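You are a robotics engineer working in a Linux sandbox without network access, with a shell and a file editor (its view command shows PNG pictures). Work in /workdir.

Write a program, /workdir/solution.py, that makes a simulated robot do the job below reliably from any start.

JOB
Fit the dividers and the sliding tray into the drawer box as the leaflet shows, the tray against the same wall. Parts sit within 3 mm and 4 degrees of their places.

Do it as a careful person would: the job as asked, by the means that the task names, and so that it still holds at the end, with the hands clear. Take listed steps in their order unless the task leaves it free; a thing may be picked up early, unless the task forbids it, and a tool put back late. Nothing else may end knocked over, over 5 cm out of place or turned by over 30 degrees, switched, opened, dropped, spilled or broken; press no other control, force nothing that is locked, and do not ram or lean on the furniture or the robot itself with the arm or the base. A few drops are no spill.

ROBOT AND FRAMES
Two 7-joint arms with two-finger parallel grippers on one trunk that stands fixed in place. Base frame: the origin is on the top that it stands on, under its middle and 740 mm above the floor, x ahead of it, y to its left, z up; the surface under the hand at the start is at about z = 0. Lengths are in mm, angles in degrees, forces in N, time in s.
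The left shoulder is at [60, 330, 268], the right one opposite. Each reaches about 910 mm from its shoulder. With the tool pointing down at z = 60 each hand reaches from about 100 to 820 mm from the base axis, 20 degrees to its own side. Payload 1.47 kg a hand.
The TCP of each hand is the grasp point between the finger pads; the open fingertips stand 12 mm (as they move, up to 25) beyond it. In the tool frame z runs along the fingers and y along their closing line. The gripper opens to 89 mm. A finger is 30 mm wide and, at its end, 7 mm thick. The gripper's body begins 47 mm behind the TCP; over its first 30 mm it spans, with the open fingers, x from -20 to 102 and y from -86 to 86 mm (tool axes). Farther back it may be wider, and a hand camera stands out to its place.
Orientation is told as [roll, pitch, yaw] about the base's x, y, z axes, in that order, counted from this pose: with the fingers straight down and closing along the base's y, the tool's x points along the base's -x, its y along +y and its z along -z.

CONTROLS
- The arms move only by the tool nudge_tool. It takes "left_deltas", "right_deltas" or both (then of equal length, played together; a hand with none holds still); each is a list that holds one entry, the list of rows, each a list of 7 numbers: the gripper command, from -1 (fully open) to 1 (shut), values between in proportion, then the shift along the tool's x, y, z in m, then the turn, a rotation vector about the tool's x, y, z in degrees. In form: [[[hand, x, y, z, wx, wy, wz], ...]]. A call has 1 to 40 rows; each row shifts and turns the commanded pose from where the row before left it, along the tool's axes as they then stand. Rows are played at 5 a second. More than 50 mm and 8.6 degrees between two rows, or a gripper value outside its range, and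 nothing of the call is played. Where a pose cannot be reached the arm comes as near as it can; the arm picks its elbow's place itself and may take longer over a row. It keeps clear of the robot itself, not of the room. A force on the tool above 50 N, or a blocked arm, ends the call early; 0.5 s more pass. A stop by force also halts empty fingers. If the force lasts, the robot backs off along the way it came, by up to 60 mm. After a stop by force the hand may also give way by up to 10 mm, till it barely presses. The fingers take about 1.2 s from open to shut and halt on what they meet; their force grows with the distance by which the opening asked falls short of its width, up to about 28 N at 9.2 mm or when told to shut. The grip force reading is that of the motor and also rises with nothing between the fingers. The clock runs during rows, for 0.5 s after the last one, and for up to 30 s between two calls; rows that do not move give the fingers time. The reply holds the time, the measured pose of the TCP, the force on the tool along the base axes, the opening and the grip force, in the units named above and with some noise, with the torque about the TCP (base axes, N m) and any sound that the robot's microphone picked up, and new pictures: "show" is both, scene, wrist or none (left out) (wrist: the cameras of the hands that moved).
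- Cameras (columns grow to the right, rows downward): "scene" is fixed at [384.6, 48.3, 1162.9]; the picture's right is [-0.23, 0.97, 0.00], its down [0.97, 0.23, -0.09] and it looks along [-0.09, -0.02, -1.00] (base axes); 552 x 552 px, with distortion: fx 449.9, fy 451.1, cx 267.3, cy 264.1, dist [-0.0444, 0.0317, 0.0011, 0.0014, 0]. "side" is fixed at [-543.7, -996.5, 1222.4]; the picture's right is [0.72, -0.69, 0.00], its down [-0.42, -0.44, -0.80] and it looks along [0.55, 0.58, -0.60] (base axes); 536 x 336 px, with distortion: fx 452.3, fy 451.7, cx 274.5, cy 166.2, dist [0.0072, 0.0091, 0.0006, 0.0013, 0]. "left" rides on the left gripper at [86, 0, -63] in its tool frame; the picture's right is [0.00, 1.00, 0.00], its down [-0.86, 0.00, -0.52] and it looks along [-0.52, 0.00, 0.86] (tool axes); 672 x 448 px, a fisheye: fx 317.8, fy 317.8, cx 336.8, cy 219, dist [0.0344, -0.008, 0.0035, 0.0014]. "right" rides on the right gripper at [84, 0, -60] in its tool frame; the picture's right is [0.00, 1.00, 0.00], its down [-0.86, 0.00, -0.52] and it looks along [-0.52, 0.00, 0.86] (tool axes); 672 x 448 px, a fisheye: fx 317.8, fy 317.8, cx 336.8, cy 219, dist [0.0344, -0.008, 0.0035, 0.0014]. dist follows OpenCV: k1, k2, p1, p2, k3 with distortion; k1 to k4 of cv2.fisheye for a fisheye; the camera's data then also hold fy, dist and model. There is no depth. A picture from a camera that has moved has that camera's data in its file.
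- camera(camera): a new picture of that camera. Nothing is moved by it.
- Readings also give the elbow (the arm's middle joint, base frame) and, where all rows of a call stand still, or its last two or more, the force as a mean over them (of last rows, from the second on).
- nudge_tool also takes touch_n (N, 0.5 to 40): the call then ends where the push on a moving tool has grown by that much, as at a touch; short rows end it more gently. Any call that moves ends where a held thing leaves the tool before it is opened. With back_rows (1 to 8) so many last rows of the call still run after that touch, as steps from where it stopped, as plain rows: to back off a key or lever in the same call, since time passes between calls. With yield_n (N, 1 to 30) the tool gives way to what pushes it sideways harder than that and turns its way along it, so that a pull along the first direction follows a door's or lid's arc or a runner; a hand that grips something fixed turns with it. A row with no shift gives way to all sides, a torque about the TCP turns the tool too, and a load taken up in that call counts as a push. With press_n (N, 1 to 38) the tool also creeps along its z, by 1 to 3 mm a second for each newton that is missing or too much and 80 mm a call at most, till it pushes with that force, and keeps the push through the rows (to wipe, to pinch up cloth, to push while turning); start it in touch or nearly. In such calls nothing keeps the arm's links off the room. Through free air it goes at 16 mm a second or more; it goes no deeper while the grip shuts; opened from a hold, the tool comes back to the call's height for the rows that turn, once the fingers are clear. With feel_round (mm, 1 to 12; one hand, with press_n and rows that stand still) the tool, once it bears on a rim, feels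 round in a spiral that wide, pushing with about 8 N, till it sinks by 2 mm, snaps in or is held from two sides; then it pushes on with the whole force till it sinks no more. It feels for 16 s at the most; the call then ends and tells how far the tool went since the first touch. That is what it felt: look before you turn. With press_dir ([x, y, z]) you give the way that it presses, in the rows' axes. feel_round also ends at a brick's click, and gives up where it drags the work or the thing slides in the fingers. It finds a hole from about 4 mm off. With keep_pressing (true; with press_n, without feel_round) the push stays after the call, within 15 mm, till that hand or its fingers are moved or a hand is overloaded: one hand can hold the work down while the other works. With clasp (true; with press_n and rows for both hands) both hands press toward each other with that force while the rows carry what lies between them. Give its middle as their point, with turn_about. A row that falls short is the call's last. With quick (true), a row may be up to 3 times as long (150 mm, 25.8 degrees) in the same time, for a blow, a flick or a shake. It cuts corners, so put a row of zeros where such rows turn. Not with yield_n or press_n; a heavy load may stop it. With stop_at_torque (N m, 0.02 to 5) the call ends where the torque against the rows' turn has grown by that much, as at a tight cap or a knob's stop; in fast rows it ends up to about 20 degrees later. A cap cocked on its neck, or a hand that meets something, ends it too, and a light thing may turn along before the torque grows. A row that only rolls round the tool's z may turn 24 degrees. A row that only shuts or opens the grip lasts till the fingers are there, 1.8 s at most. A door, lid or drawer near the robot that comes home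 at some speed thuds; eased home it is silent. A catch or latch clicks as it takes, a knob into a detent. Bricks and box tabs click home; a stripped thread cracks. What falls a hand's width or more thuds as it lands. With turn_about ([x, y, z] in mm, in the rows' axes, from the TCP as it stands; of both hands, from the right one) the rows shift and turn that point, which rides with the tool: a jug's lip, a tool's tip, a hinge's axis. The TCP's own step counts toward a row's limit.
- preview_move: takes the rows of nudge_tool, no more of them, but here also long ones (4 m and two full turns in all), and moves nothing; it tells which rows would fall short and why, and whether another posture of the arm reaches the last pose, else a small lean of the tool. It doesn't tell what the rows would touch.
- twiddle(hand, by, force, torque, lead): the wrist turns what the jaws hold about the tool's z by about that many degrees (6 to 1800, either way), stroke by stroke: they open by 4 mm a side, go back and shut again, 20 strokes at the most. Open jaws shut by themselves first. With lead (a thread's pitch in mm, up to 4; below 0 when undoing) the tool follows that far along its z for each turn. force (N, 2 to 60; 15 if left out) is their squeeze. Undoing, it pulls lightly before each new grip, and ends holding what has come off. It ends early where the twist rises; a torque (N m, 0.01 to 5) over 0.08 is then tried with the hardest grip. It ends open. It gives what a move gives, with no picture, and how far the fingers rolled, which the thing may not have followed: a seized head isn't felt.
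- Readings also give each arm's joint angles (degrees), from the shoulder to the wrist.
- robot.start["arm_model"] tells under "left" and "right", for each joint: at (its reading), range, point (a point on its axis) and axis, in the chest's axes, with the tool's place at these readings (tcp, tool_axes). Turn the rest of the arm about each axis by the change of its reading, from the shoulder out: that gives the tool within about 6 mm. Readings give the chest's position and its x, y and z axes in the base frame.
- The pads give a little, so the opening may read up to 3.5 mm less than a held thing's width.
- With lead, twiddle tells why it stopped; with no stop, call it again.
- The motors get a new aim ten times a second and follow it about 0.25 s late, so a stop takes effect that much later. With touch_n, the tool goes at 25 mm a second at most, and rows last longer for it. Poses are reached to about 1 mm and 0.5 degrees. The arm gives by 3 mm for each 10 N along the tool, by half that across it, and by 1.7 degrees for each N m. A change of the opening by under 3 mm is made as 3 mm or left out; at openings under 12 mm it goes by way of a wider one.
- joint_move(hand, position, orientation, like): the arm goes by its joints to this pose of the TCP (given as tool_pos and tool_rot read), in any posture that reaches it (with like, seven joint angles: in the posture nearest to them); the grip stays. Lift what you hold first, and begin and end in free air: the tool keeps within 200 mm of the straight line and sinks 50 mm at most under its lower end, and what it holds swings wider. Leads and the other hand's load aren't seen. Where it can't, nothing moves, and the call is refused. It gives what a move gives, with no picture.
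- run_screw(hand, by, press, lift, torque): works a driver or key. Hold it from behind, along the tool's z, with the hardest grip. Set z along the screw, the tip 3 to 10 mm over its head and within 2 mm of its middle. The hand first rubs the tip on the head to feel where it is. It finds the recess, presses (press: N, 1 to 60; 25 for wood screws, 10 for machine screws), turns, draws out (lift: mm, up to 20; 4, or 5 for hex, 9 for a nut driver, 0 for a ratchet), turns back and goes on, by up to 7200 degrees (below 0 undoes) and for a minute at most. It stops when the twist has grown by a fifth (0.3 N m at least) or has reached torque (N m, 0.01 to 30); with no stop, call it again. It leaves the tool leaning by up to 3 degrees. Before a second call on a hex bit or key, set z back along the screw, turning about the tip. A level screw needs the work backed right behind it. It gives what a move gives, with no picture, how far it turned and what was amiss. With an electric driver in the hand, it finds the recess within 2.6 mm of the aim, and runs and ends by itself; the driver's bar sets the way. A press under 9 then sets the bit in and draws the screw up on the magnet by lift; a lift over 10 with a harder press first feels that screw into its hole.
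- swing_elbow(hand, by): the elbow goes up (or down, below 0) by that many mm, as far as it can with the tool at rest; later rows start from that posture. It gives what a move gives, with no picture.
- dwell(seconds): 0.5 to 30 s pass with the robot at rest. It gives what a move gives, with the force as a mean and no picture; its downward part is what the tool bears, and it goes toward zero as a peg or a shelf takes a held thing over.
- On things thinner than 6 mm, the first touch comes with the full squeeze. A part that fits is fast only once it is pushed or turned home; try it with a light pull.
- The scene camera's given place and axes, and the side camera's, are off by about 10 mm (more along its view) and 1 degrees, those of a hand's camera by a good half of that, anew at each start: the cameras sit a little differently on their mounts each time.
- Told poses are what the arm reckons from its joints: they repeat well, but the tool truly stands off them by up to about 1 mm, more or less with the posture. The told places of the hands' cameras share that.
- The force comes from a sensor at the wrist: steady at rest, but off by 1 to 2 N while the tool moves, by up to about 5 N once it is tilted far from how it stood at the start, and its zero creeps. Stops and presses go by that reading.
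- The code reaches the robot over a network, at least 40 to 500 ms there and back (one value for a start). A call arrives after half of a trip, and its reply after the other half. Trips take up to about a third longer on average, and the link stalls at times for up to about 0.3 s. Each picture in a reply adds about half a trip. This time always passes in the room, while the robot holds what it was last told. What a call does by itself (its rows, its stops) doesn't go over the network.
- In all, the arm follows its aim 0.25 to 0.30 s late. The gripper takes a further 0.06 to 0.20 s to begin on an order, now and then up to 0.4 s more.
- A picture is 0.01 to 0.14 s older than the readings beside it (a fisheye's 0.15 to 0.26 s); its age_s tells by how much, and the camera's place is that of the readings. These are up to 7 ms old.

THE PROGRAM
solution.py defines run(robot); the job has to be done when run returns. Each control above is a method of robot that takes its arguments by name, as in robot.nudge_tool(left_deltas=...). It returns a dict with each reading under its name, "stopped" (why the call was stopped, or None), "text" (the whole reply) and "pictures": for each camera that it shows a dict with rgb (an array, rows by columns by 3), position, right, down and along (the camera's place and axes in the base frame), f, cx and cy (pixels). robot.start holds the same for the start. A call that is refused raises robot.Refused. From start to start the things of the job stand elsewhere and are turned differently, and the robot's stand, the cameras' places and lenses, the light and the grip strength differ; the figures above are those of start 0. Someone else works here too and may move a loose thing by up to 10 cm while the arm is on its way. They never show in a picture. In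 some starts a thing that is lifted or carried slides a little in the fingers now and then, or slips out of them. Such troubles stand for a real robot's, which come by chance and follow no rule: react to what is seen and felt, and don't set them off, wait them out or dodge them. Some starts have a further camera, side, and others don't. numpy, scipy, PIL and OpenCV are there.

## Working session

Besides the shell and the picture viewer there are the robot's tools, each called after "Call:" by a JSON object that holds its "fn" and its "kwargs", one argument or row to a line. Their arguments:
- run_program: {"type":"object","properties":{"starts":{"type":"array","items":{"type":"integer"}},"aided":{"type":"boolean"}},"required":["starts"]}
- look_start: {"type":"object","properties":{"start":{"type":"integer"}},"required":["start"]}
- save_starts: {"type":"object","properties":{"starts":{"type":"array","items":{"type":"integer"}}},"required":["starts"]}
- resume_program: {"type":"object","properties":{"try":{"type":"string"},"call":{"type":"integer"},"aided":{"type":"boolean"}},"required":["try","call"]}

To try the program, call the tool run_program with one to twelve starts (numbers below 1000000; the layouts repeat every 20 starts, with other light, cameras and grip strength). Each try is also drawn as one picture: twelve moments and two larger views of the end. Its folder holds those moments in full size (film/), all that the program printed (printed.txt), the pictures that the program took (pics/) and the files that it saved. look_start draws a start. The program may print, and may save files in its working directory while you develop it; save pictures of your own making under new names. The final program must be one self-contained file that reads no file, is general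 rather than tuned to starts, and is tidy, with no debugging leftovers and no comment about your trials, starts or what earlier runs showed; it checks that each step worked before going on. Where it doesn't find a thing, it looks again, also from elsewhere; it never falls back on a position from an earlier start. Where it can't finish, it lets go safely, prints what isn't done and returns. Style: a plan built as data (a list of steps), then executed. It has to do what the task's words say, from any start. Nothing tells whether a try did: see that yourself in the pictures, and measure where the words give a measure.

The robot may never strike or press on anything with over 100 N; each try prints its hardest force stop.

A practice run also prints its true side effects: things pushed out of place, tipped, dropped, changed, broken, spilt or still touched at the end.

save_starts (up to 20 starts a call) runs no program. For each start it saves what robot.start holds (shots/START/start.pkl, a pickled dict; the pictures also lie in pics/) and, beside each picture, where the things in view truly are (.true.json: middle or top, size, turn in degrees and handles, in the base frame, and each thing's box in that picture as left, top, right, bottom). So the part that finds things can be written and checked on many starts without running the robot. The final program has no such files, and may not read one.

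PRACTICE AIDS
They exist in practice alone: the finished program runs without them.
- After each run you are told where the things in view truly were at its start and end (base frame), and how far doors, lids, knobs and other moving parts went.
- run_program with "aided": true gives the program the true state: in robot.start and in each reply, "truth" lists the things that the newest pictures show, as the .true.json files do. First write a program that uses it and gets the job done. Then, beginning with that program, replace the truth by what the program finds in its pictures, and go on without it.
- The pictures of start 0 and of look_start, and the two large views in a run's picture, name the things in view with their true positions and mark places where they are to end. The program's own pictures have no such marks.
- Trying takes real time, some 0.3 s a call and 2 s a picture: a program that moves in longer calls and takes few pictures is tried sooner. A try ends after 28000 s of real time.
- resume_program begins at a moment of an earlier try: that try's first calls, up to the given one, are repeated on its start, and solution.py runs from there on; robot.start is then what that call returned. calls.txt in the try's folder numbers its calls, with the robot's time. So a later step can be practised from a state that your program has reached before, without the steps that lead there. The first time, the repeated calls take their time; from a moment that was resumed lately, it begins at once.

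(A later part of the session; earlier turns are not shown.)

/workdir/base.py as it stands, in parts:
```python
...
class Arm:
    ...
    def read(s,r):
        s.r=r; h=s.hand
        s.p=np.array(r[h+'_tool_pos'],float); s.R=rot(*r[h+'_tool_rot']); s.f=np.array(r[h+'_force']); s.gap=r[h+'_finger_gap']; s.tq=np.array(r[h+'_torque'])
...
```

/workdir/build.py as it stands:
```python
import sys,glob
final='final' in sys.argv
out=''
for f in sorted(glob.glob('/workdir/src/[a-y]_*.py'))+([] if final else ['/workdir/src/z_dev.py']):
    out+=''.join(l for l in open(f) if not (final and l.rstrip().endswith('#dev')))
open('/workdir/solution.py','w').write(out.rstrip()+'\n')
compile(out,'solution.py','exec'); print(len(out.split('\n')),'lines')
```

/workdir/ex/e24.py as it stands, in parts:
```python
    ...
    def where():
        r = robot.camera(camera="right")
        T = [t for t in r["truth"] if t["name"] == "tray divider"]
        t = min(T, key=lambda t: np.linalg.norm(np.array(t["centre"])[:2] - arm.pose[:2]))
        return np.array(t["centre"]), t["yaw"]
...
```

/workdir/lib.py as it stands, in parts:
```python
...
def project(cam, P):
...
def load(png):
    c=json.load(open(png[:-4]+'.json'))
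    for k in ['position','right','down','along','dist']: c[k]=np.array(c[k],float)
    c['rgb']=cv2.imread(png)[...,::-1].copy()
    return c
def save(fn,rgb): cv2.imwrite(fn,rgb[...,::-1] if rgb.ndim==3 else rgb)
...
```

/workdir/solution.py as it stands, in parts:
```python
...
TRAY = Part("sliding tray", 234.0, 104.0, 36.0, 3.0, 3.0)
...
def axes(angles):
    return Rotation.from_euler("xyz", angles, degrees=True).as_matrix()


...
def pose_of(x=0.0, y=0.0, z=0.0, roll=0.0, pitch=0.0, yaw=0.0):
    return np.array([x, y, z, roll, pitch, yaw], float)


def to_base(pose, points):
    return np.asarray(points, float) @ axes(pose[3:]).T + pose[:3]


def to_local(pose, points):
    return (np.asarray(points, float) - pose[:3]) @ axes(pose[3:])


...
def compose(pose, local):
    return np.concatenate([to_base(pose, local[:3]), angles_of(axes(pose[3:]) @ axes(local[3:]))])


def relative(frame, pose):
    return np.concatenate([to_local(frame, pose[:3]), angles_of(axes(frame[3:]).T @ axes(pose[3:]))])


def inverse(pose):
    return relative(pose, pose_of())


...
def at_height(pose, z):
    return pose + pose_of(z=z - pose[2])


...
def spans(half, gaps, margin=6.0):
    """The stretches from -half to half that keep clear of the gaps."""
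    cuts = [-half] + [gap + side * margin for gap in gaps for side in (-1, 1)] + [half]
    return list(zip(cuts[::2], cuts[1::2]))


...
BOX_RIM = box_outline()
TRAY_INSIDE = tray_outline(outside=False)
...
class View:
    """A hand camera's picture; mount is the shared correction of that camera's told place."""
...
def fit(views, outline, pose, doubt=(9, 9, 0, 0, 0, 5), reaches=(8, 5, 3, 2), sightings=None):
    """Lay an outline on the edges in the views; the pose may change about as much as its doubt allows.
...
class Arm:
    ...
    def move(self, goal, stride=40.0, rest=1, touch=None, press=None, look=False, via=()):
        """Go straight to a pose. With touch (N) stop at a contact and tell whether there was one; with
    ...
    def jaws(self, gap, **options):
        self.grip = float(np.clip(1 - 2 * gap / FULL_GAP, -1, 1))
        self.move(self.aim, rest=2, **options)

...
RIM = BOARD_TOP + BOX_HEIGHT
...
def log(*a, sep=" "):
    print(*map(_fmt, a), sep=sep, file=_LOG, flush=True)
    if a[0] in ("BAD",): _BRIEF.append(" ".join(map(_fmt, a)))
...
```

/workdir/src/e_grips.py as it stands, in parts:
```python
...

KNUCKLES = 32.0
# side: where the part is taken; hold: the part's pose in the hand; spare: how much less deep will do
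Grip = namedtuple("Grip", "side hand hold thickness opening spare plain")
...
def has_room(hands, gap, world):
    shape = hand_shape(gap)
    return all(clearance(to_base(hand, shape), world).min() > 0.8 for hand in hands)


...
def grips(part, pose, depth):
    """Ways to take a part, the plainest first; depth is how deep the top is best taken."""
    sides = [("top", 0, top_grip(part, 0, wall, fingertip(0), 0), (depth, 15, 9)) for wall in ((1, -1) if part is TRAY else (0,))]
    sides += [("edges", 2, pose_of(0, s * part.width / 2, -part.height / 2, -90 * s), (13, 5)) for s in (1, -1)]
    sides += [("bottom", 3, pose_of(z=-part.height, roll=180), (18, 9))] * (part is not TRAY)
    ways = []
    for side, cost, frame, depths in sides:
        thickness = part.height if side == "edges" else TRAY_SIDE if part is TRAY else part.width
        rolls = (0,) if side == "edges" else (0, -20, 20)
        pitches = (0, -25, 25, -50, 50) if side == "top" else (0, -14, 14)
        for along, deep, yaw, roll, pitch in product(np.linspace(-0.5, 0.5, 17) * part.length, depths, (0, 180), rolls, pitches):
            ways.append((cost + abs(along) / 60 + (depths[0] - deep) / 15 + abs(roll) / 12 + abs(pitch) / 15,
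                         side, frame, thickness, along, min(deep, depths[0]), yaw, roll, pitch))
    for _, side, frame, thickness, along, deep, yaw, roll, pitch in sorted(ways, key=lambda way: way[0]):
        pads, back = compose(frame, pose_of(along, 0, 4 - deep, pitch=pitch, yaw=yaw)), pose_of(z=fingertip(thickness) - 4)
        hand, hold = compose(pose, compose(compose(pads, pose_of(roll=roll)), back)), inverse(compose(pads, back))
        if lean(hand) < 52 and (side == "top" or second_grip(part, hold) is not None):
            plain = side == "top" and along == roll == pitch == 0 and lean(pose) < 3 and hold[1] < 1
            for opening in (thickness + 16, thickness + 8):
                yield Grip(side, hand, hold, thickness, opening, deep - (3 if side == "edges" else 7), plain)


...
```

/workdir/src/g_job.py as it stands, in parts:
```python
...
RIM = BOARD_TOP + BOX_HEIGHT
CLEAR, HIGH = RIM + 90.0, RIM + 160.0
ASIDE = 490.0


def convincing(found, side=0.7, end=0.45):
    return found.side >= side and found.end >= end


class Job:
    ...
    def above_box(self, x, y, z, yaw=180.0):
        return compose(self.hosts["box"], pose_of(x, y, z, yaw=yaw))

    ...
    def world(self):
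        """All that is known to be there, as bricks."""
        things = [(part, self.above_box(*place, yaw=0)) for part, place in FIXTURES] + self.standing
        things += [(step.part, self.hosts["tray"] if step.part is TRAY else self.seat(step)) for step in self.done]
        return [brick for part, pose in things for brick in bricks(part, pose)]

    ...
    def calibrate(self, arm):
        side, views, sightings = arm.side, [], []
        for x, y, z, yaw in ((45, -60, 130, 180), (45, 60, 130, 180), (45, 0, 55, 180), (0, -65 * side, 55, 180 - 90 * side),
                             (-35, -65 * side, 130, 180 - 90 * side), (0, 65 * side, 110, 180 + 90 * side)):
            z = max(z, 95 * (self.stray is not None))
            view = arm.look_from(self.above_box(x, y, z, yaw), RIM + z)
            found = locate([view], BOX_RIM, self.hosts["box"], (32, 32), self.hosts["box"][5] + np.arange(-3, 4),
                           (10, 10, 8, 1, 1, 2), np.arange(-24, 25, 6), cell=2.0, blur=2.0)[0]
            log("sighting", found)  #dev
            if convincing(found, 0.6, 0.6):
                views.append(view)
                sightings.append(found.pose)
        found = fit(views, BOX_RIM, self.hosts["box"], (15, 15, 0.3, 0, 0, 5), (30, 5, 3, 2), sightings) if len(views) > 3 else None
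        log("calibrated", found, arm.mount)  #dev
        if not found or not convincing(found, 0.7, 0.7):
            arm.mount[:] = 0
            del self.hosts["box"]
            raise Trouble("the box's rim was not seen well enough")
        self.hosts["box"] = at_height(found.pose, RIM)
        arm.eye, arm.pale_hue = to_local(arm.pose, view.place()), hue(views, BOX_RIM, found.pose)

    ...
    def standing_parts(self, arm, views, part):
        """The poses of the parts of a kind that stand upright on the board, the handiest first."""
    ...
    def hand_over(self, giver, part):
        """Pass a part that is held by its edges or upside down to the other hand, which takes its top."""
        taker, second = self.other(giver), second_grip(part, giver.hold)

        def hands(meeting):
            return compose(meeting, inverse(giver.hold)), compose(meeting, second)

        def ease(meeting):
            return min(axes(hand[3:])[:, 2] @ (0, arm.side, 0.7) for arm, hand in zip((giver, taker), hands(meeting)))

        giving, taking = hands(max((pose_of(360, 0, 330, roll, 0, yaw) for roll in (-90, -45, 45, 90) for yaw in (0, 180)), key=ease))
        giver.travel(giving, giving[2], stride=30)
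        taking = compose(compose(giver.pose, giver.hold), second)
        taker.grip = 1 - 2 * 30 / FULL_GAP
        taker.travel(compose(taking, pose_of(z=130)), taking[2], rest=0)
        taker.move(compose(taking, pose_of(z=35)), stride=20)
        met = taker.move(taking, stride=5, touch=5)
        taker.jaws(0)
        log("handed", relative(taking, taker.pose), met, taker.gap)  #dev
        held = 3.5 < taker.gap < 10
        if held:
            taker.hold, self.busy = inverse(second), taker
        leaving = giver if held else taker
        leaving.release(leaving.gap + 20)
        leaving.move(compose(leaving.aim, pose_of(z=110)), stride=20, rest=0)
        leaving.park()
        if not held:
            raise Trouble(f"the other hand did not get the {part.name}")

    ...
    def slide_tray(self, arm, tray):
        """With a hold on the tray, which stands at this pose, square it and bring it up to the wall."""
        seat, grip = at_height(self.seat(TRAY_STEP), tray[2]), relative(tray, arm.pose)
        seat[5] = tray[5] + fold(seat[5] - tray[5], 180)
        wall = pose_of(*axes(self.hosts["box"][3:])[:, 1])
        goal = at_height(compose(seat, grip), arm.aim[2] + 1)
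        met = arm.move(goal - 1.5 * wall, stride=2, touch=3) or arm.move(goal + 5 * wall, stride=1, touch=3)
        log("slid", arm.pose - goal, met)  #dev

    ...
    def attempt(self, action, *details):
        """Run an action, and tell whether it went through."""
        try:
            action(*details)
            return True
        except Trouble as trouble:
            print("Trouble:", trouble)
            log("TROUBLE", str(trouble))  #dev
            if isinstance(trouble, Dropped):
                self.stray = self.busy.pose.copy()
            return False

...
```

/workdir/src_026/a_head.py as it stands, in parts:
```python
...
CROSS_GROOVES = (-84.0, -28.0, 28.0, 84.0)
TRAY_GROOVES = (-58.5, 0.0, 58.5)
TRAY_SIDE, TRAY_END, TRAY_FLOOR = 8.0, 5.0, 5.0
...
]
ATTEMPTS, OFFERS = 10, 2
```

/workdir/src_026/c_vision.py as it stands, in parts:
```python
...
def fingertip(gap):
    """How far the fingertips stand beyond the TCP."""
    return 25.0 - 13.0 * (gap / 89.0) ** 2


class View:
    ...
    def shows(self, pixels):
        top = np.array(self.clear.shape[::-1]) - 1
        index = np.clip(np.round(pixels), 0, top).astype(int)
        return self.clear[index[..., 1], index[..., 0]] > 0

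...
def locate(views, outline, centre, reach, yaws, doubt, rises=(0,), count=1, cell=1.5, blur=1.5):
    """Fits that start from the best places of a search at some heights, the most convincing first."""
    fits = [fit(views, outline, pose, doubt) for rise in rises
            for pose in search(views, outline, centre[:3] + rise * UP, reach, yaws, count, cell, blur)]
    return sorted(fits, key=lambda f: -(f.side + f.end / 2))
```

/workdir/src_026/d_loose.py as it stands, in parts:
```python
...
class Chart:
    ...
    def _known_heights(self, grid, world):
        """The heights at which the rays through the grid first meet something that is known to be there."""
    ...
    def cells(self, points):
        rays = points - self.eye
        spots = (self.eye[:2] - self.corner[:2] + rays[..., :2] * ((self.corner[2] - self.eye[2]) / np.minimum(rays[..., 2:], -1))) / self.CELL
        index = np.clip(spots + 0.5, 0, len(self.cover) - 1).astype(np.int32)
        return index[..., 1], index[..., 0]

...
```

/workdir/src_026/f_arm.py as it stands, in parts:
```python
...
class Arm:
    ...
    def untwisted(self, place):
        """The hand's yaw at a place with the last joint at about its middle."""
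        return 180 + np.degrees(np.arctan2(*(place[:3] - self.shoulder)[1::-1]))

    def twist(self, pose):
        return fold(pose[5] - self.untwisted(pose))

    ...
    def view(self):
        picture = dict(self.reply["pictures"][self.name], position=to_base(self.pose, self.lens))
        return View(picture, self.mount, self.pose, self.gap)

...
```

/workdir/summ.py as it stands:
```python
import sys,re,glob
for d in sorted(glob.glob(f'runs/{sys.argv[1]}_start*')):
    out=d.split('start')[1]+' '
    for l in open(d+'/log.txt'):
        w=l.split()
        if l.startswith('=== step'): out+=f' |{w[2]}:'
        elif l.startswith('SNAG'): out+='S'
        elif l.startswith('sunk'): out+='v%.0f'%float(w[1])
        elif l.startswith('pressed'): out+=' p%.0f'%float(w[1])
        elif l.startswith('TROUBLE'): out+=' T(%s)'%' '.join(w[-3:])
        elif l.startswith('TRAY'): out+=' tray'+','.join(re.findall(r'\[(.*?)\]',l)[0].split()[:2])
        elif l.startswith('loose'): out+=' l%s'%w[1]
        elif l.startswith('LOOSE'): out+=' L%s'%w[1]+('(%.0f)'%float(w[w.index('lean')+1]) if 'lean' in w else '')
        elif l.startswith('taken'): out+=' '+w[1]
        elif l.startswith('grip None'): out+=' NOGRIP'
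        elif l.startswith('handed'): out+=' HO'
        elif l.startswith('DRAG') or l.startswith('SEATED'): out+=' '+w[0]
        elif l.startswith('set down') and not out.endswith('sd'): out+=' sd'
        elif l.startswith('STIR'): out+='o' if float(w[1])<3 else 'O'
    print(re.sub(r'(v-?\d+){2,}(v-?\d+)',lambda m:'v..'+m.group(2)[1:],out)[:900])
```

```bash
cd /workdir && python3 summ.py 029 | cut -c1-420; cat lib.py | head -60; grep -n "TRAY \|calibrated\|TRUE host sliding" runs/029_start189/log.txt | tail -20; ls runs/029_start189/pics | tail -8
```

```text
186  |0:v0 p-1 |1:v-0 p-1 |2:ov21v-0 p-1 |3:v-0 p-1 |4:v20v-0 p-1 |5:oov21v0 p-1 |6: T(of the fingers) l0.72 L0.69(10) top sd l0.77 L0.77(1) topv-1 tray-1.1,-0.07 |7: T(of the fingers) l0.66 L0.69(54) top sd l0.61 L0.63(1) topov-1 p-0 |8: T(of the fingers) SEATED p-1 |9: T(of the fingers) T(the tray divider) l0.67 L0.63(0) top sd l0.61 L0.55(2) topoov-0 p-0 |10: tray0.77,0.03
187  |0:v0 p-1 |1:v0 p-1 |2:v20v0 p-1 |3:v..-0 p-0 |4:v21v-0 p-0 |5:v0 p-1 |6: T(of the fingers) l0.68 L0.73(10) top sd l0.77 L0.77(1) topv-1 tray0.18,-0.18 |7: T(of the fingers) l0.63 L0.66(0) topv1 p-1 |8: T(of the fingers) SEATED p-1 |9: T(of the fingers) T(is not right) l0.66 L0.64(1) top sd l0.52 L0.55(1) topv-1 p-1 |10: tray1.59,-0.22
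188  |0:oov0 p-1 |1:ov..6 p-1 |2:ov21v0 p-1 |3:v0 p-1 |4:oOv1 p-1 |5:v-0 p-1 |6: T(of the fingers)v0 tray0.15,-0.3 |7: T(of the fingers) l0.73 L0.78(90) edges HO sd l0.50 L0.61(0) topoov-0 p-1 |8: T(of the fingers) l0.56 L0.68(64) top sd l0.70 L0.51(1) topv-0 p-1 |9: T(of the fingers) T(the tray divider) l0.74 L0.70(1) top sd l0.54 L0.59(1) topov-0 p-1 |10: tray1.54,0.02
189  |0:v-0 p-1 |1:ov-0 p-1 |2:v20v-0 p-1 |3:v-0 p-1 |4:v0 p-1 |5:ov21v0 p-1 |6: T(of the fingers) l0.77 L0.80(19) top sd l0.78 L0.77(1) topv-1 tray0.56,-0.22 |7: T(of the fingers) l0.74 L0.76(90) edges HO sd l0.60 L0.66(1) topv1 p-1 |8: T(of the fingers) SEATED p-2 |9: T(of the fingers)ov-1 p-1 |10: tray1.8,-0.55 tray0.38,0.19
190  |0:v-0 p-1 |1:ov-0 p-1 |2:v..-0 p-1 |3:v-0 p-2 |4:v-0 p-1 |5:v-0 p-2 |6: T(of the fingers) l0.67 L0.71(30) top sd l0.78 L0.79(0) topv-0 tray0.66,-0.43 |7: T(of the fingers) l0.68 L0.69(38) top sd l0.57 L0.61(2) topv-0 p-1 |8: T(of the fingers) l0.72 L0.78(89) edges HO sd l0.48 L0.60(1) topv1 p-1 |9: T(of the fingers) l0.81 L0.82(90) edges HO sd l0.55 L0.58(2) topov0 p-1 |10: tray1.,-0.24
191  |0:v..4 p0 |1:v..5 p0 |2:v21v0 p0 |3:v0 p0 |4:oov20v0 p0 |5:v-0 p-0 |6: T(of the fingers) l0.71 L0.70(0) topv..5 tray0.41,-0.3 |7: T(of the fingers)v-0 p-1 |8: T(of the fingers) l0.70 L0.66(28) top sd l0.64 L0.63(0) topv-0 p-1 |9: T(is not right) l0.61 L0.68(0) topv1 p-1 |10: tray0.96,0.06
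192  |0:ov-0 p-1 |1:v0 p-1 |2:v21v-0 p-0 |3:v21v-0 p-1 |4:ov..2 p-1 |5:v-0 p-1 |6: T(of the fingers) l0.72 L0.71(0) topv1 tray0.62,-0.09 |7: T(of the fingers) SEATED p-1 |8: T(of the fingers) SEATED p0 |9: T(of the fingers) l0.64 L0.64(88) edges HO sd l0.57 L0.63(1) topov-0 p-1 |10: tray0.03,-0.43
193  |0: T(of the fingers) T(hand was stopped) l0.84 L0.85(91) edges HO sd l0.63 L0.66(0) topv-1 p-0 |1: T(of the fingers) l0.80 L0.86(106) l0.85 L0.86(107) edges HO sd l0.52 L0.62(0) topov-1 p-0
194  |0: T(of the fingers) SEATED p-0 |1: T(of the fingers)oov..0 p-0
195  |0:v-0 p-0 |1:v-0 p-0 |2:v21v-0 p-0 |3:v0 p-0 |4:v20v0 p-0 |5:v-0 p-0 |6: T(of the fingers) l0.77 L0.75(0) topv-0 tray0.61,-0.18 |7: T(of the fingers) l0.63 L0.68(1) topv-0 p-0 |8: T(of the fingers) l0.67 L0.63(11) top sd l0.62 L0.65(1) topv-0 p-0 |9: T(of the fingers) l0.71 L0.70(88) edges HO sd l0.58 L0.68(2) topv0 p-0 |10: tray0.82,0.04
import numpy as np, cv2, json, pickle, glob
def project(cam, P):
    P=np.asarray(P,float)
    d=P-np.asarray(cam['position'])
    x=d@np.asarray(cam['right']); y=d@np.asarray(cam['down']); z=d@np.asarray(cam['along'])
    k=cam['dist']
    if cam['model']=='fisheye':
        r=np.hypot(x,y); th=np.arctan2(r,z); t2=th*th
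        td=th*(1+t2*(k[0]+t2*(k[1]+t2*(k[2]+t2*k[3]))))
        s=td/np.maximum(r,1e-9); u=x*s; v=y*s
    else:
        a=x/z;b=y/z;r2=a*a+b*b
        g=1+r2*(k[0]+r2*(k[1]+r2*k[4]))
        u=a*g+2*k[2]*a*b+k[3]*(r2+2*a*a); v=b*g+k[2]*(r2+2*b*b)+2*k[3]*a*b
    return np.stack([cam['f']*u+cam['cx'],cam['fy']*v+cam['cy']],-1)
def warp(cam,o,eu,ev,nu,nv):
    U,V=np.meshgrid(np.arange(nu),np.arange(nv))
    P=np.asarray(o)+U[...,None]*np.asarray(eu)+V[...,None]*np.asarray(ev)
    uv=project(cam,P).astype(np.float32)
    return cv2.remap(cam['rgb'],uv[...,0],uv[...,1],cv2.INTER_CUBIC)
def load(png):
    c=json.load(open(png[:-4]+'.json'))
    for k in ['position','right','down','along','dist']: c[k]=np.array(c[k],float)
    c['rgb']=cv2.imread(png)[...,::-1].copy()
    return c
def save(fn,rgb): cv2.imwrite(fn,rgb[...,::-1] if rgb.ndim==3 else rgb)
def truth(s):
    th={}
    for f in glob.glob(f'shots/{s}/pics/*.true.json'):
        for t in json.load(open(f))['things']:
            th[(t['name'],tuple(t['centre']))]=t
    return list(th.values())
def topview(cam,z,x0,x1,y0,y1,res,grid=0):
    # rows: x increasing downward ; cols: y increasing to the right (as the hand camera sees at yaw 0)
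    im=warp(cam,[x0,y0,z],[0,res,0],[res,0,0],int((y1-y0)/res),int((x1-x0)/res))
    if grid:
        for x in np.arange(np.ceil(x0/grid)*grid,x1,grid):
            v=int((x-x0)/res); cv2.line(im,(0,v),(8,v),(255,0,0),1); cv2.putText(im,'%d'%x,(10,v+4),0,0.4,(255,0,0),1)
        for y in np.arange(np.ceil(y0/grid)*grid,y1,grid):
            u=int((y-y0)/res); cv2.line(im,(u,0),(u,8),(255,0,0),1); cv2.putText(im,'%d'%y,(u-10,20),0,0.4,(255,0,0),1)
    return im
19:calibrated [380.05  24.81 104.01   0.     0.    -0.01] 0.99 0.97 [-0.56 -2.07 -1.95 -0.05 -0.02 -0.35]
49:TRUE host sliding tray [371.0, -221.0, 30.0] -90.00
118:TRUE host sliding tray [371.0, -221.0, 30.0] -90.00
182:TRUE host sliding tray [371.0, -221.0, 30.0] -90.00
246:TRUE host sliding tray [371.0, -221.0, 30.0] -90.00
303:TRUE host sliding tray [371.0, -221.0, 30.0] -90.00
360:TRUE host sliding tray [371.0, -221.0, 30.0] -90.00
428:calibrated [380.79  23.6  103.99   0.     0.    -0.09] 1.00 1.00 [ 0.45  4.1  -5.72  0.69  0.4   0.16]
562:TRAY [ 0.56 -0.22  0.    0.    0.    0.04]
666:TRUE host sliding tray [381.0, 112.0, 83.0] -90.00
729:TRUE host sliding tray [381.0, 112.0, 83.0] -90.00
807:TRUE host sliding tray [381.0, 112.0, 83.0] -90.00
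855:TRAY [ 1.8  -0.55  0.    0.    0.    0.32]
869:TRAY [ 0.38  0.19  0.    0.    0.   -0.1 ]
518_right.json
518_right.png
519_right.json
519_right.png
528_right.json
528_right.png
529_right.json
529_right.png
```

```bash
cd /workdir && cat > g5.py <<'EOF'
import sys,re,glob,json,numpy as np,cv2
import base as _b
EOF
python3 build.py final >/dev/null && cp solution.py tmp/fin.py && cat > g5.py <<'EOF'
import sys,re,glob,json,numpy as np,cv2
sys.path.insert(0,'tmp')
from fin import *
import lib
res=[]
for d in sorted(glob.glob('runs/029_start*'))+['runs/028_start178']:
    L=open(d+'/log.txt').read().split('\n')
    cal=[l for l in L if l.startswith('calibrated')]
    if len(cal)<2: continue
    mount=np.array(re.findall(r'\[(.*?)\]',cal[1])[1].split(),float)
    box=np.array(re.findall(r'\[(.*?)\]',cal[1])[0].split(),float)
    # pictures from the tray check poses
    out=[]
    for f in sorted(glob.glob(d+'/pics/*_right.png')):
        c=lib.load(f)
        p=c['position']
        if abs(p[2]-(RIM+105+61))<8 and abs(p[0]-(box[0]+45-85))<8 and c['along'][0]>0.4:
            out.append((f,c))
    if len(out)<2: print(d,'none');continue
    for k in (0,-2):
        views=[]
        for f,c in out[k:][:2]:
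            hand=pose_of(c['position'][0]+85,c['position'][1],RIM+105,yaw=180)
            views.append(View(c,mount,hand,10))
        tray=compose(box,pose_of(0,88,-3))
        found=fit(views,TRAY_INSIDE,tray,(6,6,1.5,0,0,3),(6,4,2))
        xs=np.arange(-80,80,0.1); ys=np.arange(-54,54,0.1)
        G=np.stack(np.broadcast_arrays(xs[None],ys[:,None],0.0),-1)
        ims=[]
        for v in views:
            px=np.float32(v.project(to_base(found.pose,G.reshape(-1,3)).reshape(G.shape)))
            ims.append(cv2.remap(np.float32(v.picture['rgb']),px[...,0],px[...,1],cv2.INTER_CUBIC))
        res.append((k,np.mean(ims,0)))
        print(d,k,found.pose.round(2),round(found.side,2),round(found.end,2))
for k in (0,-2):
    im=np.mean([r for kk,r in res if kk==k],0).clip(0,255).astype(np.uint8)
    im=np.concatenate([im[:200],im[-200:]]).copy()
    for x in (-58.5,0,58.5):
        for e in (-3,3): cv2.line(im,(int((x+e+80)*10),185),(int((x+e+80)*10),215),(255,0,0),1)
    lib.save(f'tmp/groove{k}.png',im)
    for row in (85,315):
        prof=im[row-8:row+8,:,0].mean(0); g=np.gradient(gaussian_filter(prof,4))
        r=[]
        for x in (-58.5,0,58.5):
            i=int((x+80)*10); a=(g[i-60:i].argmin()+i-60)/10-80; b=(g[i:i+60].argmax()+i)/10-80
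            r.append((round(a,1),round(b,1),round((a+b)/2,2)))
        print(k,row,r)
a,b=[cv2.imread(f'tmp/groove{k}.png') for k in (0,-2)]
cv2.imwrite('tmp/grooves.png',np.concatenate([a,b]))
EOF
python3 g5.py
```

```text
runs/029_start186 none
runs/029_start187 none
runs/029_start188 none
runs/029_start189 none
runs/029_start190 none
runs/029_start191 none
runs/029_start192 none
runs/029_start193 none
runs/029_start195 none
runs/028_start178 none
numpy/_core/fromnumeric.py:3860: RuntimeWarning: Mean of empty slice.
  return _methods._mean(a, axis=axis, dtype=dtype,
numpy/_core/_methods.py:144: RuntimeWarning: invalid value encountered in scalar divide
  ret = ret.dtype.type(ret / rcount)
/workdir/g5.py:36: RuntimeWarning: invalid value encountered in cast
  im=np.mean([r for kk,r in res if kk==k],0).clip(0,255).astype(np.uint8)
Traceback (most recent call last):
  File "/workdir/g5.py", line 37, in <module>
    im=np.concatenate([im[:200],im[-200:]]).copy()
                       ~~^^^^^^
IndexError: invalid index to scalar variable.
```

```bash
cd /workdir && grep -n "PIC" runs/029_start189/log.txt | tail -5 | cut -c1-200; for f in runs/029_start189/pics/52[89]_right.json runs/029_start189/pics/51[89]_right.json; do python3 -c "
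import json,sys;c=json.load(open('$f'));print(c['position'],c['along'],list(c))"; done
```

```text
810:  . r [440.71  62.79 167.3    0.     0.   270.55] err [-0.41  0.31 -1.    0.   -0.1  -0.15] f [-0.1 -0.9 -1. ] [ 0.12 -0.03  0.03] gap 5.90 t 1100.50 PIC 
851:  . r [426.    63.93 209.     0.     0.   179.94] err [-0.2  -0.03  0.2  -0.3   0.    0.16] f [ 0.2 -0.8 -0.3] [0.1  0.03 0.03] gap 0.00 t 1140.20 PIC 
852:  . r [426.09 153.93 209.     0.     0.   179.94] err [-0.39  0.47 -0.7   0.    0.1   0.06] f [ 0.2 -1.1 -0.2] [0.14 0.01 0.02] gap 0.00 t 1142.30 PIC 
865:  . r [425.61  63.38 209.     0.     0.   179.94] err [ 0.59  0.12 -0.4  -0.1  -0.1  -0.04] f [ 0.2 -0.8 -0.4] [0.1  0.02 0.03] gap 15.80 t 1162.20 PIC 
866:  . r [425.7  153.38 209.     0.     0.   179.94] err [-0.1  -0.38 -0.2  -0.1  -0.1  -0.04] f [ 0.4 -0.9 -0.3] [0.11 0.06 0.02] gap 15.80 t 1164.30 PIC 
[512.7, 63.4, 272.6] [-0.5202, 0.005, -0.854] ['position', 'right', 'down', 'along', 'f', 'cx', 'cy', 'fy', 'dist', 'model', 'age_s']
[512.2, 152.8, 272.8] [-0.5205, 0.0042, -0.8538] ['position', 'right', 'down', 'along', 'f', 'cx', 'cy', 'fy', 'dist', 'model', 'age_s']
[511.9, 63.8, 273.3] [-0.5181, 0.0056, -0.8553] ['position', 'right', 'down', 'along', 'f', 'cx', 'cy', 'fy', 'dist', 'model', 'age_s']
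[512.0, 154.4, 272.5] [-0.5178, 0.0018, -0.8555] ['position', 'right', 'down', 'along', 'f', 'cx', 'cy', 'fy', 'dist', 'model', 'age_s']
```

```bash
cd /workdir && sed -i "s/abs(p\[0\]-(box\[0\]+45-85))<8 and c\['along'\]\[0\]>0.4/abs(p[0]-(box[0]+45+85))<8 and c['along'][0]<-0.4/; s/c\['position'\]\[0\]+85/c['position'][0]-85/" g5.py && python3 g5.py
```

```text
runs/029_start186 0 [3.8031e+02 1.1260e+02 1.0143e+02 0.0000e+00 0.0000e+00 7.0000e-02] 0.99 1.0
runs/029_start186 -2 [3.8214e+02 1.1294e+02 1.0115e+02 0.0000e+00 0.0000e+00 3.0000e-02] 0.84 0.98
runs/029_start187 0 [ 3.8186e+02  1.6196e+02  1.0177e+02  0.0000e+00  0.0000e+00 -1.2000e-01] 0.73 0.98
runs/029_start187 -2 [ 3.8186e+02  1.6196e+02  1.0177e+02  0.0000e+00  0.0000e+00 -1.2000e-01] 0.73 0.98
runs/029_start188 0 [3.8184e+02 1.1234e+02 1.0150e+02 0.0000e+00 0.0000e+00 2.2000e-01] 1.0 1.0
runs/029_start188 -2 [3.8314e+02 1.1280e+02 1.0140e+02 0.0000e+00 0.0000e+00 1.5000e-01] 0.75 0.93
runs/029_start189 0 [381.75 111.52 101.83   0.     0.     0.  ] 1.0 1.0
runs/029_start189 -2 [ 3.8113e+02  1.1157e+02  1.0113e+02  0.0000e+00  0.0000e+00 -1.8000e-01] 1.0 1.0
runs/029_start190 0 [ 3.8187e+02  6.2310e+01  1.0136e+02  0.0000e+00  0.0000e+00 -2.6000e-01] 1.0 1.0
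runs/029_start190 -2 [ 3.8187e+02  6.2310e+01  1.0136e+02  0.0000e+00  0.0000e+00 -2.6000e-01] 1.0 1.0
runs/029_start191 0 [3.8147e+02 1.1064e+02 1.0135e+02 0.0000e+00 0.0000e+00 3.3000e-01] 1.0 0.98
runs/029_start191 -2 [3.8164e+02 1.1104e+02 1.0114e+02 0.0000e+00 0.0000e+00 1.8000e-01] 1.0 0.81
runs/029_start192 0 [ 3.8044e+02  6.1960e+01  1.0146e+02  0.0000e+00  0.0000e+00 -1.2000e-01] 1.0 1.0
runs/029_start192 -2 [ 3.8044e+02  6.1960e+01  1.0146e+02  0.0000e+00  0.0000e+00 -1.2000e-01] 1.0 1.0
runs/029_start193 none
runs/029_start195 none
runs/028_start178 0 [3.8080e+02 1.1132e+02 1.0178e+02 0.0000e+00 0.0000e+00 1.3000e-01] 1.0 1.0
runs/028_start178 -2 [3.8124e+02 1.1162e+02 1.0153e+02 0.0000e+00 0.0000e+00 5.0000e-02] 1.0 0.95
0 85 [(np.float64(-59.3), np.float64(-53.1), np.float64(-56.2)), (np.float64(-4.5), np.float64(4.8), np.float64(0.15)), (np.float64(55.6), np.float64(62.4), np.float64(59.0))]
0 315 [(np.float64(-62.4), np.float64(-53.1), np.float64(-57.75)), (np.float64(-4.5), np.float64(4.6), np.float64(0.05)), (np.float64(53.4), np.float64(62.5), np.float64(57.95))]
-2 85 [(np.float64(-61.8), np.float64(-52.8), np.float64(-57.3)), (np.float64(-4.2), np.float64(5.0), np.float64(0.4)), (np.float64(53.5), np.float64(62.9), np.float64(58.2))]
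-2 315 [(np.float64(-62.6), np.float64(-52.6), np.float64(-57.6)), (np.float64(-4.5), np.float64(5.0), np.float64(0.25)), (np.float64(53.4), np.float64(62.9), np.float64(58.15))]
```

View /workdir/tmp/grooves.png

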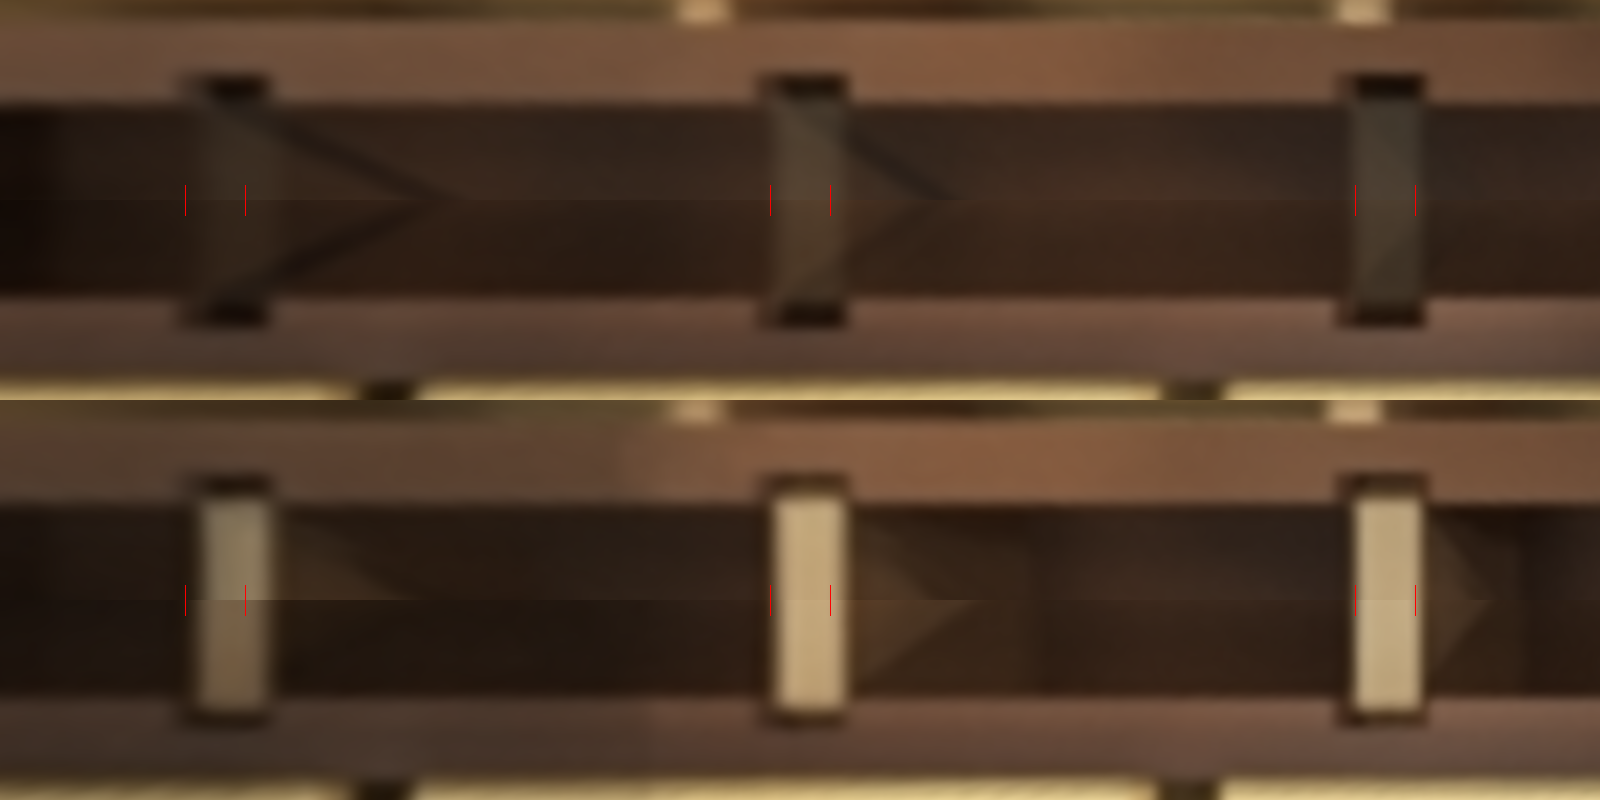

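```bash
cd /workdir && cp -r src src_029 && python3 - <<'EOF'
def sub(f,a,b):
    p='src/'+f; s=open(p).read(); assert s.count(a)==1,(f,a,s.count(a)); open(p,'w').write(s.replace(a,b))
sub('a_head.py','(-58.5, 0.0, 58.5)','(-58.0, 0.0, 58.0)')
sub('a_head.py','ATTEMPTS, OFFERS = 10, 2\n','ATTEMPTS = 10  # at a step, and at getting hold of a stray part\nOFFERS = 2  # of a held part to its place, before it is put down and taken anew\n')
sub('g_job.py','''CLEAR, HIGH = RIM + 90.0, RIM + 160.0
ASIDE = 490.0
''','''CLEAR, HIGH = RIM + 90.0, RIM + 160.0  # travel heights: over the box, and over parts that may stick out of it
ASIDE = 490.0  # from the box's middle to the bare table beside the board
''')
sub('g_job.py','''        met = taker.move(taking, stride=5, touch=5)
        taker.jaws(0)
        log("handed", relative(taking, taker.pose), met, taker.gap)  #dev''','''        taker.move(taking, stride=5, touch=5)
        taker.jaws(0)
        log("handed", relative(taking, taker.pose), taker.gap)  #dev''')
sub('g_job.py','''        met = arm.move(goal - 1.5 * wall, stride=2, touch=3) or arm.move(goal + 5 * wall, stride=1, touch=3)
        log("slid", arm.pose - goal, met)  #dev''','''        if not arm.move(goal - 1.5 * wall, stride=2, touch=3):
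            arm.move(goal + 5 * wall, stride=1, touch=3)
        log("slid", arm.pose - goal)  #dev''')
sub('g_job.py','except Trouble as trouble:','except (Trouble, self.busy.robot.Refused) as trouble:')
sub('e_grips.py','KNUCKLES = 32.0\n','KNUCKLES = 32.0  # how far behind the TCP the hand grows wide\n')
EOF
python3 build.py final && awk 'length>120{print FILENAME":"FNR": "length": "$0}' src/[a-g]*.py; python3 -m pyflakes solution.py 2>&1 | head
```

```text
1329 lines
src/c_vision.py:88: 122:         offset = steps[inner + 2] + np.clip((before - after) / np.minimum(before - 2 * top + after, -1e-6) / 4, -0.5, 0.5)
src/c_vision.py:148: 126:     xs, ys = (centre[k] + cell * np.arange(-int(reach[k] / cell) - margin, int(reach[k] / cell) + margin + 1) for k in (0, 1))
src/c_vision.py:159: 131:     weights = sum(share * (outline.names == name) / (outline.names == name).sum() for name, share in (("side", 0.7), ("end", 0.3)))
src/d_loose.py:13: 124:                 edges += [((a, s * y, z), (b, s * y, z), s * ey, up) for a, b in spans(x, slots if z == slotted else (), 4)]
src/d_loose.py:16: 127:             edges += [((at + k, s * y, slotted), (at + k, s * y, -h / 2), s * ey, s * ey) for at in slots for k in (-3.3, 3.3)]
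src/d_loose.py:40: 129:         self.cover = np.float32(np.where(view.shows(pixels), self._known_heights(grid, world), np.inf)).repeat(3, 0).repeat(3, 1)
src/d_loose.py:48: 128:         self.lengths = np.linalg.norm(way, axis=1) * self.CELL * (self.cover[self.cells(self.eye + self.rays.mean(1))] < np.inf)
src/d_loose.py:60: 132:             sides = (np.multiply.outer((1, -1), half + 1.5) - to_local(middle, self.eye))[:, None, None] / (rays @ axes(middle[3:]))
src/d_loose.py:68: 143:         spots = (self.eye[:2] - self.corner[:2] + rays[..., :2] * ((self.corner[2] - self.eye[2]) / np.minimum(rays[..., 2:], -1))) / self.CELL
src/d_loose.py:77: 125:         return 1 / (1 + (self.distance[(heading, *cells)] * np.float32(0.1 / blur)) ** 2), points[..., 2] > self.cover[cells]
src/d_loose.py:87: 126:             first = rays[i][:, None] * ((planes[1] @ base)[:, None] / np.einsum("aek,bk->abe", rays[i], planes[1]))[..., None]
src/d_loose.py:88: 132:             second = base + rays[j] * (-(planes[0] @ base)[:, None, None] / np.einsum("bek,ak->abe", rays[j], planes[0]))[..., None]
src/d_loose.py:131: 134:     grid = np.array([(x, 0, z) for x in np.linspace(-0.43, 0.43, 12) * part.length for z in np.linspace(-0.8, -0.2, 5) * part.height])
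src/e_grips.py:15: 127:     profile = np.concatenate([np.linspace(a, b, int(np.linalg.norm(b - a) / 5) + 2)[1:] for a, b in zip(corners, corners[1:])])
src/e_grips.py:16: 121:     points = [(x * (20 if z > 20 else 15), s * y, z) for y, z in profile for s in (1, -1) for x in np.linspace(-1, 1, 5)]
src/e_grips.py:49: 130:     sides = [("top", 0, top_grip(part, 0, wall, fingertip(0), 0), (depth, 15, 9)) for wall in ((1, -1) if part is TRAY else (0,))]
src/e_grips.py:57: 129:         for along, deep, yaw, roll, pitch in product(np.linspace(-0.5, 0.5, 17) * part.length, depths, (0, 180), rolls, pitches):
src/e_grips.py:61: 123:         pads, back = compose(frame, pose_of(along, 0, 4 - deep, pitch=pitch, yaw=yaw)), pose_of(z=fingertip(thickness) - 4)
src/e_grips.py:72: 122:     spot = at_height(pose_of(*section[section[:, 2] > section[:, 2].max() - 4].mean(0), yaw=pose[5]), section[:, 2].max())
src/f_arm.py:24: 127:         self.aim = pose_of(yaw=self.untwisted(robot.start[f"{name}_tool_pos"]) + side * robot.start[f"{name}_joint angles"][6])
src/g_job.py:70: 125:         for x, y, z, yaw in ((45, -60, 130, 180), (45, 60, 130, 180), (45, 0, 55, 180), (0, -65 * side, 55, 180 - 90 * side),
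src/g_job.py:80: 132:         found = fit(views, BOX_RIM, self.hosts["box"], (15, 15, 0.3, 0, 0, 5), (30, 5, 3, 2), sightings) if len(views) > 3 else None
src/g_job.py:108: 125:             twin = any(abs(y) < 4 and abs(x) < part.length for x, y, _ in (to_local(pose, found.pose[:3]) for pose in poses))
src/g_job.py:126: 133:                 self.standing += [(kinds[1], pose) for pose in self.standing_parts(arm, views, kinds[1])] if part is kinds[0] else []
src/g_job.py:249: 134:         giving, taking = hands(max((pose_of(360, 0, 330, roll, 0, yaw) for roll in (-90, -45, 45, 90) for yaw in (0, 180)), key=ease))
src/g_job.py:272: 123:         hands = [compose(compose(self.above_box(x, (ASIDE + part.width / 4) * arm.side, 0, yaw), lying), inverse(arm.hold))
src/g_job.py:274: 122:         hand = max(hands, key=lambda hand: has_room([hand + pose_of(z=10)], 6, self.world()) - abs(arm.twist(hand)) / 200)
python3.13: No module named pyflakes
```

```bash
cd /workdir && python3 - <<'EOF'
def sub(f,a,b):
    p='src/'+f; s=open(p).read(); assert s.count(a)==1,(f,a,s.count(a)); open(p,'w').write(s.replace(a,b))
c='c_vision.py'
sub(c,'''        offset = steps[inner + 2] + np.clip((before - after) / np.minimum(before - 2 * top + after, -1e-6) / 4, -0.5, 0.5)
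''','''        bend = np.minimum(before - 2 * top + after, -1e-6)
        offset = steps[inner + 2] + np.clip((before - after) / bend / 4, -0.5, 0.5)
''')
sub(c,'''    xs, ys = (centre[k] + cell * np.arange(-int(reach[k] / cell) - margin, int(reach[k] / cell) + margin + 1) for k in (0, 1))
''','''    halves = [int(span / cell) + margin for span in reach]
    xs, ys = (middle + cell * np.arange(-half, half + 1) for middle, half in zip(centre, halves))
''')
sub(c,'''    weights = sum(share * (outline.names == name) / (outline.names == name).sum() for name, share in (("side", 0.7), ("end", 0.3)))
''','''    sides = outline.names == "side"
    weights = np.where(sides, 0.7 / sides.sum(), 0.3 / (~sides).sum())
''')
d='d_loose.py'
sub(d,'''                edges += [((a, s * y, z), (b, s * y, z), s * ey, up) for a, b in spans(x, slots if z == slotted else (), 4)]
''','''                edges += [((a, s * y, z), (b, s * y, z), s * ey, up)
                          for a, b in spans(x, slots if z == slotted else (), 4)]
''')
sub(d,'''s * ey, s * ey) for at in slots for k in (-3.3, 3.3)]
''','''s * ey, s * ey)
                      for at in slots for k in (-3.3, 3.3)]
''')
sub(d,'''        self.cover = np.float32(np.where(view.shows(pixels), self._known_heights(grid, world), np.inf)).repeat(3, 0).repeat(3, 1)
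''','''        cover = np.where(view.shows(pixels), self._known_heights(grid, world), np.inf)
        self.cover = np.float32(cover).repeat(3, 0).repeat(3, 1)
''')
sub(d,'''        self.lengths = np.linalg.norm(way, axis=1) * self.CELL * (self.cover[self.cells(self.eye + self.rays.mean(1))] < np.inf)
''','''        shown = self.cover[self.cells(self.eye + self.rays.mean(1))] < np.inf
        self.lengths = np.linalg.norm(way, axis=1) * self.CELL * shown
''')
sub(d,'''            sides = (np.multiply.outer((1, -1), half + 1.5) - to_local(middle, self.eye))[:, None, None] / (rays @ axes(middle[3:]))
''','''            faces = np.multiply.outer((1, -1), half + 1.5) - to_local(middle, self.eye)
            sides = faces[:, None, None] / (rays @ axes(middle[3:]))
''')
sub(d,'''        spots = (self.eye[:2] - self.corner[:2] + rays[..., :2] * ((self.corner[2] - self.eye[2]) / np.minimum(rays[..., 2:], -1))) / self.CELL
''','''        stretch = (self.corner[2] - self.eye[2]) / np.minimum(rays[..., 2:], -1)
        spots = (self.eye[:2] - self.corner[:2] + rays[..., :2] * stretch) / self.CELL
''')
sub(d,'''        return 1 / (1 + (self.distance[(heading, *cells)] * np.float32(0.1 / blur)) ** 2), points[..., 2] > self.cover[cells]
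''','''        miss = self.distance[(heading, *cells)] * np.float32(0.1 / blur)
        return 1 / (1 + miss ** 2), points[..., 2] > self.cover[cells]
''')
sub(d,'''            first = rays[i][:, None] * ((planes[1] @ base)[:, None] / np.einsum("aek,bk->abe", rays[i], planes[1]))[..., None]
            second = base + rays[j] * (-(planes[0] @ base)[:, None, None] / np.einsum("bek,ak->abe", rays[j], planes[0]))[..., None]
''','''            depths = ((planes[1] @ base)[:, None] / np.einsum("aek,bk->abe", rays[i], planes[1]),
                      -(planes[0] @ base)[:, None, None] / np.einsum("bek,ak->abe", rays[j], planes[0]))
            first, second = rays[i][:, None] * depths[0][..., None], base + rays[j] * depths[1][..., None]
''')
sub(d,'''* part.length for z in np.linspace(-0.8, -0.2, 5) * part.height])
''','''* part.length
                     for z in np.linspace(-0.8, -0.2, 5) * part.height])
''')
e='e_grips.py'
sub(e,'''+ 2)[1:] for a, b in zip(corners, corners[1:])])
''','''+ 2)[1:]
                              for a, b in zip(corners, corners[1:])])
''')
sub(e,'''s * y, z) for y, z in profile for s in (1, -1) for x in np.linspace(-1, 1, 5)]
''','''s * y, z)
              for y, z in profile for s in (1, -1) for x in np.linspace(-1, 1, 5)]
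''')
sub(e,'''(depth, 15, 9)) for wall in ((1, -1) if part is TRAY else (0,))]
''','''(depth, 15, 9))
             for wall in ((1, -1) if part is TRAY else (0,))]
''')
sub(e,'''    ways = []
''','''    ways, spots = [], np.linspace(-0.5, 0.5, 17) * part.length
''')
sub(e,'product(np.linspace(-0.5, 0.5, 17) * part.length, depths,','product(spots, depths,')
sub(e,'''        pads, back = compose(frame, pose_of(along, 0, 4 - deep, pitch=pitch, yaw=yaw)), pose_of(z=fingertip(thickness) - 4)
''','''        pads = compose(frame, pose_of(along, 0, 4 - deep, pitch=pitch, yaw=yaw))
        back = pose_of(z=fingertip(thickness) - 4)
''')
sub(e,'''    spot = at_height(pose_of(*section[section[:, 2] > section[:, 2].max() - 4].mean(0), yaw=pose[5]), section[:, 2].max())
''','''    top = section[:, 2].max()
    spot = at_height(pose_of(*section[section[:, 2] > top - 4].mean(0), yaw=pose[5]), top)
''')
sub('f_arm.py','''        self.aim = pose_of(yaw=self.untwisted(robot.start[f"{name}_tool_pos"]) + side * robot.start[f"{name}_joint angles"][6])
''','''        last_joint = robot.start[f"{name}_joint angles"][6]
        self.aim = pose_of(yaw=self.untwisted(robot.start[f"{name}_tool_pos"]) + side * last_joint)
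''')
g='g_job.py'
sub(g,'''        side, views, sightings = arm.side, [], []
        for x, y, z, yaw in ((45, -60, 130, 180), (45, 60, 130, 180), (45, 0, 55, 180), (0, -65 * side, 55, 180 - 90 * side),
                             (-35, -65 * side, 130, 180 - 90 * side), (0, 65 * side, 110, 180 + 90 * side)):
''','''        """Work out how an arm's camera sits, and where the box stands, from views of the rim from all sides."""
        side, views, sightings, found = arm.side, [], [], None
        for x, y, z, yaw in ((45, -60, 130, 180), (45, 60, 130, 180), (45, 0, 55, 180),
                             (0, -65 * side, 55, 180 - 90 * side), (-35, -65 * side, 130, 180 - 90 * side),
                             (0, 65 * side, 110, 180 + 90 * side)):
''')
sub(g,'''            found = locate([view], BOX_RIM, self.hosts["box"], (32, 32), self.hosts["box"][5] + np.arange(-3, 4),
                           (10, 10, 8, 1, 1, 2), np.arange(-24, 25, 6), cell=2.0, blur=2.0)[0]
            log("sighting", found)  #dev
            if convincing(found, 0.6, 0.6):
                views.append(view)
                sightings.append(found.pose)
        found = fit(views, BOX_RIM, self.hosts["box"], (15, 15, 0.3, 0, 0, 5), (30, 5, 3, 2), sightings) if len(views) > 3 else None
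''','''            seen = locate([view], BOX_RIM, self.hosts["box"], (32, 32), self.hosts["box"][5] + np.arange(-3, 4),
                          (10, 10, 8, 1, 1, 2), np.arange(-24, 25, 6), cell=2.0, blur=2.0)[0]
            log("sighting", seen)  #dev
            if convincing(seen, 0.6, 0.6):
                views.append(view)
                sightings.append(seen.pose)
        if len(views) > 3:
            found = fit(views, BOX_RIM, self.hosts["box"], (15, 15, 0.3, 0, 0, 5), (30, 5, 3, 2), sightings)
''')
sub(g,'''            twin = any(abs(y) < 4 and abs(x) < part.length for x, y, _ in (to_local(pose, found.pose[:3]) for pose in poses))
''','''            twin = any((np.abs(to_local(pose, found.pose[:3])[:2]) < (part.length, 4)).all() for pose in poses)
''')
sub(g,'''                self.standing += [(kinds[1], pose) for pose in self.standing_parts(arm, views, kinds[1])] if part is kinds[0] else []
''','''                if part is kinds[0]:
                    self.standing += [(kinds[1], pose) for pose in self.standing_parts(arm, views, kinds[1])]
''')
sub(g,'''        giving, taking = hands(max((pose_of(360, 0, 330, roll, 0, yaw) for roll in (-90, -45, 45, 90) for yaw in (0, 180)), key=ease))
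''','''        meetings = [pose_of(360, 0, 330, roll, 0, yaw) for roll in (-90, -45, 45, 90) for yaw in (0, 180)]
        giving = hands(max(meetings, key=ease))[0]
''')
sub(g,'''        hands = [compose(compose(self.above_box(x, (ASIDE + part.width / 4) * arm.side, 0, yaw), lying), inverse(arm.hold))
                 for x in (-25, -60) for yaw in (0, 180)]
        hand = max(hands, key=lambda hand: has_room([hand + pose_of(z=10)], 6, self.world()) - abs(arm.twist(hand)) / 200)
''','''        spots = [self.above_box(x, (ASIDE + part.width / 4) * arm.side, 0, yaw) for x in (-25, -60) for yaw in (0, 180)]
        hand = max((compose(compose(spot, lying), inverse(arm.hold)) for spot in spots),
                   key=lambda hand: has_room([hand + pose_of(z=10)], 6, self.world()) - abs(arm.twist(hand)) / 200)
''')
EOF
python3 build.py final && awk 'length>120{print FILENAME":"FNR": "length": "$0}' src/[a-g]*.py; grep -n "log\|#dev" solution.py; python3 - <<'EOF'
# unused names check
import ast,re
src=open('/workdir/solution.py').read(); t=ast.parse(src)
for fn in ast.walk(t):
    if isinstance(fn,ast.FunctionDef):
        st={n.id for n in ast.walk(fn) if isinstance(n,ast.Name) and isinstance(n.ctx,ast.Store)}
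        ld={n.id for n in ast.walk(fn) if isinstance(n,ast.Name) and isinstance(n.ctx,ast.Load)}
        args={a.arg for a in fn.args.args}
        u=(st|args)-ld-{'_','self'}
        if u: print(fn.name,u)
for w in set(re.findall(r'def (\w+)',src))|set(re.findall(r'self\.(\w+)',src))|set(re.findall(r'\b[A-Z_]{3,}\b',src)):
    if len(re.findall(r'\b'+w+r'\b',src))<2: print('once',w)
EOF
```

```text
1352 lines
350:        flat = np.log(cv2.remap(view.tone, pixels[..., 0], pixels[..., 1], cv2.INTER_LINEAR) + 25)
527:        colours.append(np.log(chart.rgb[cells][seen] + 8.0))
align {'step'}
once INTER_LINEAR
once LSD_REFINE_ADV
once TM_CCORR
once INTER_CUBIC
```

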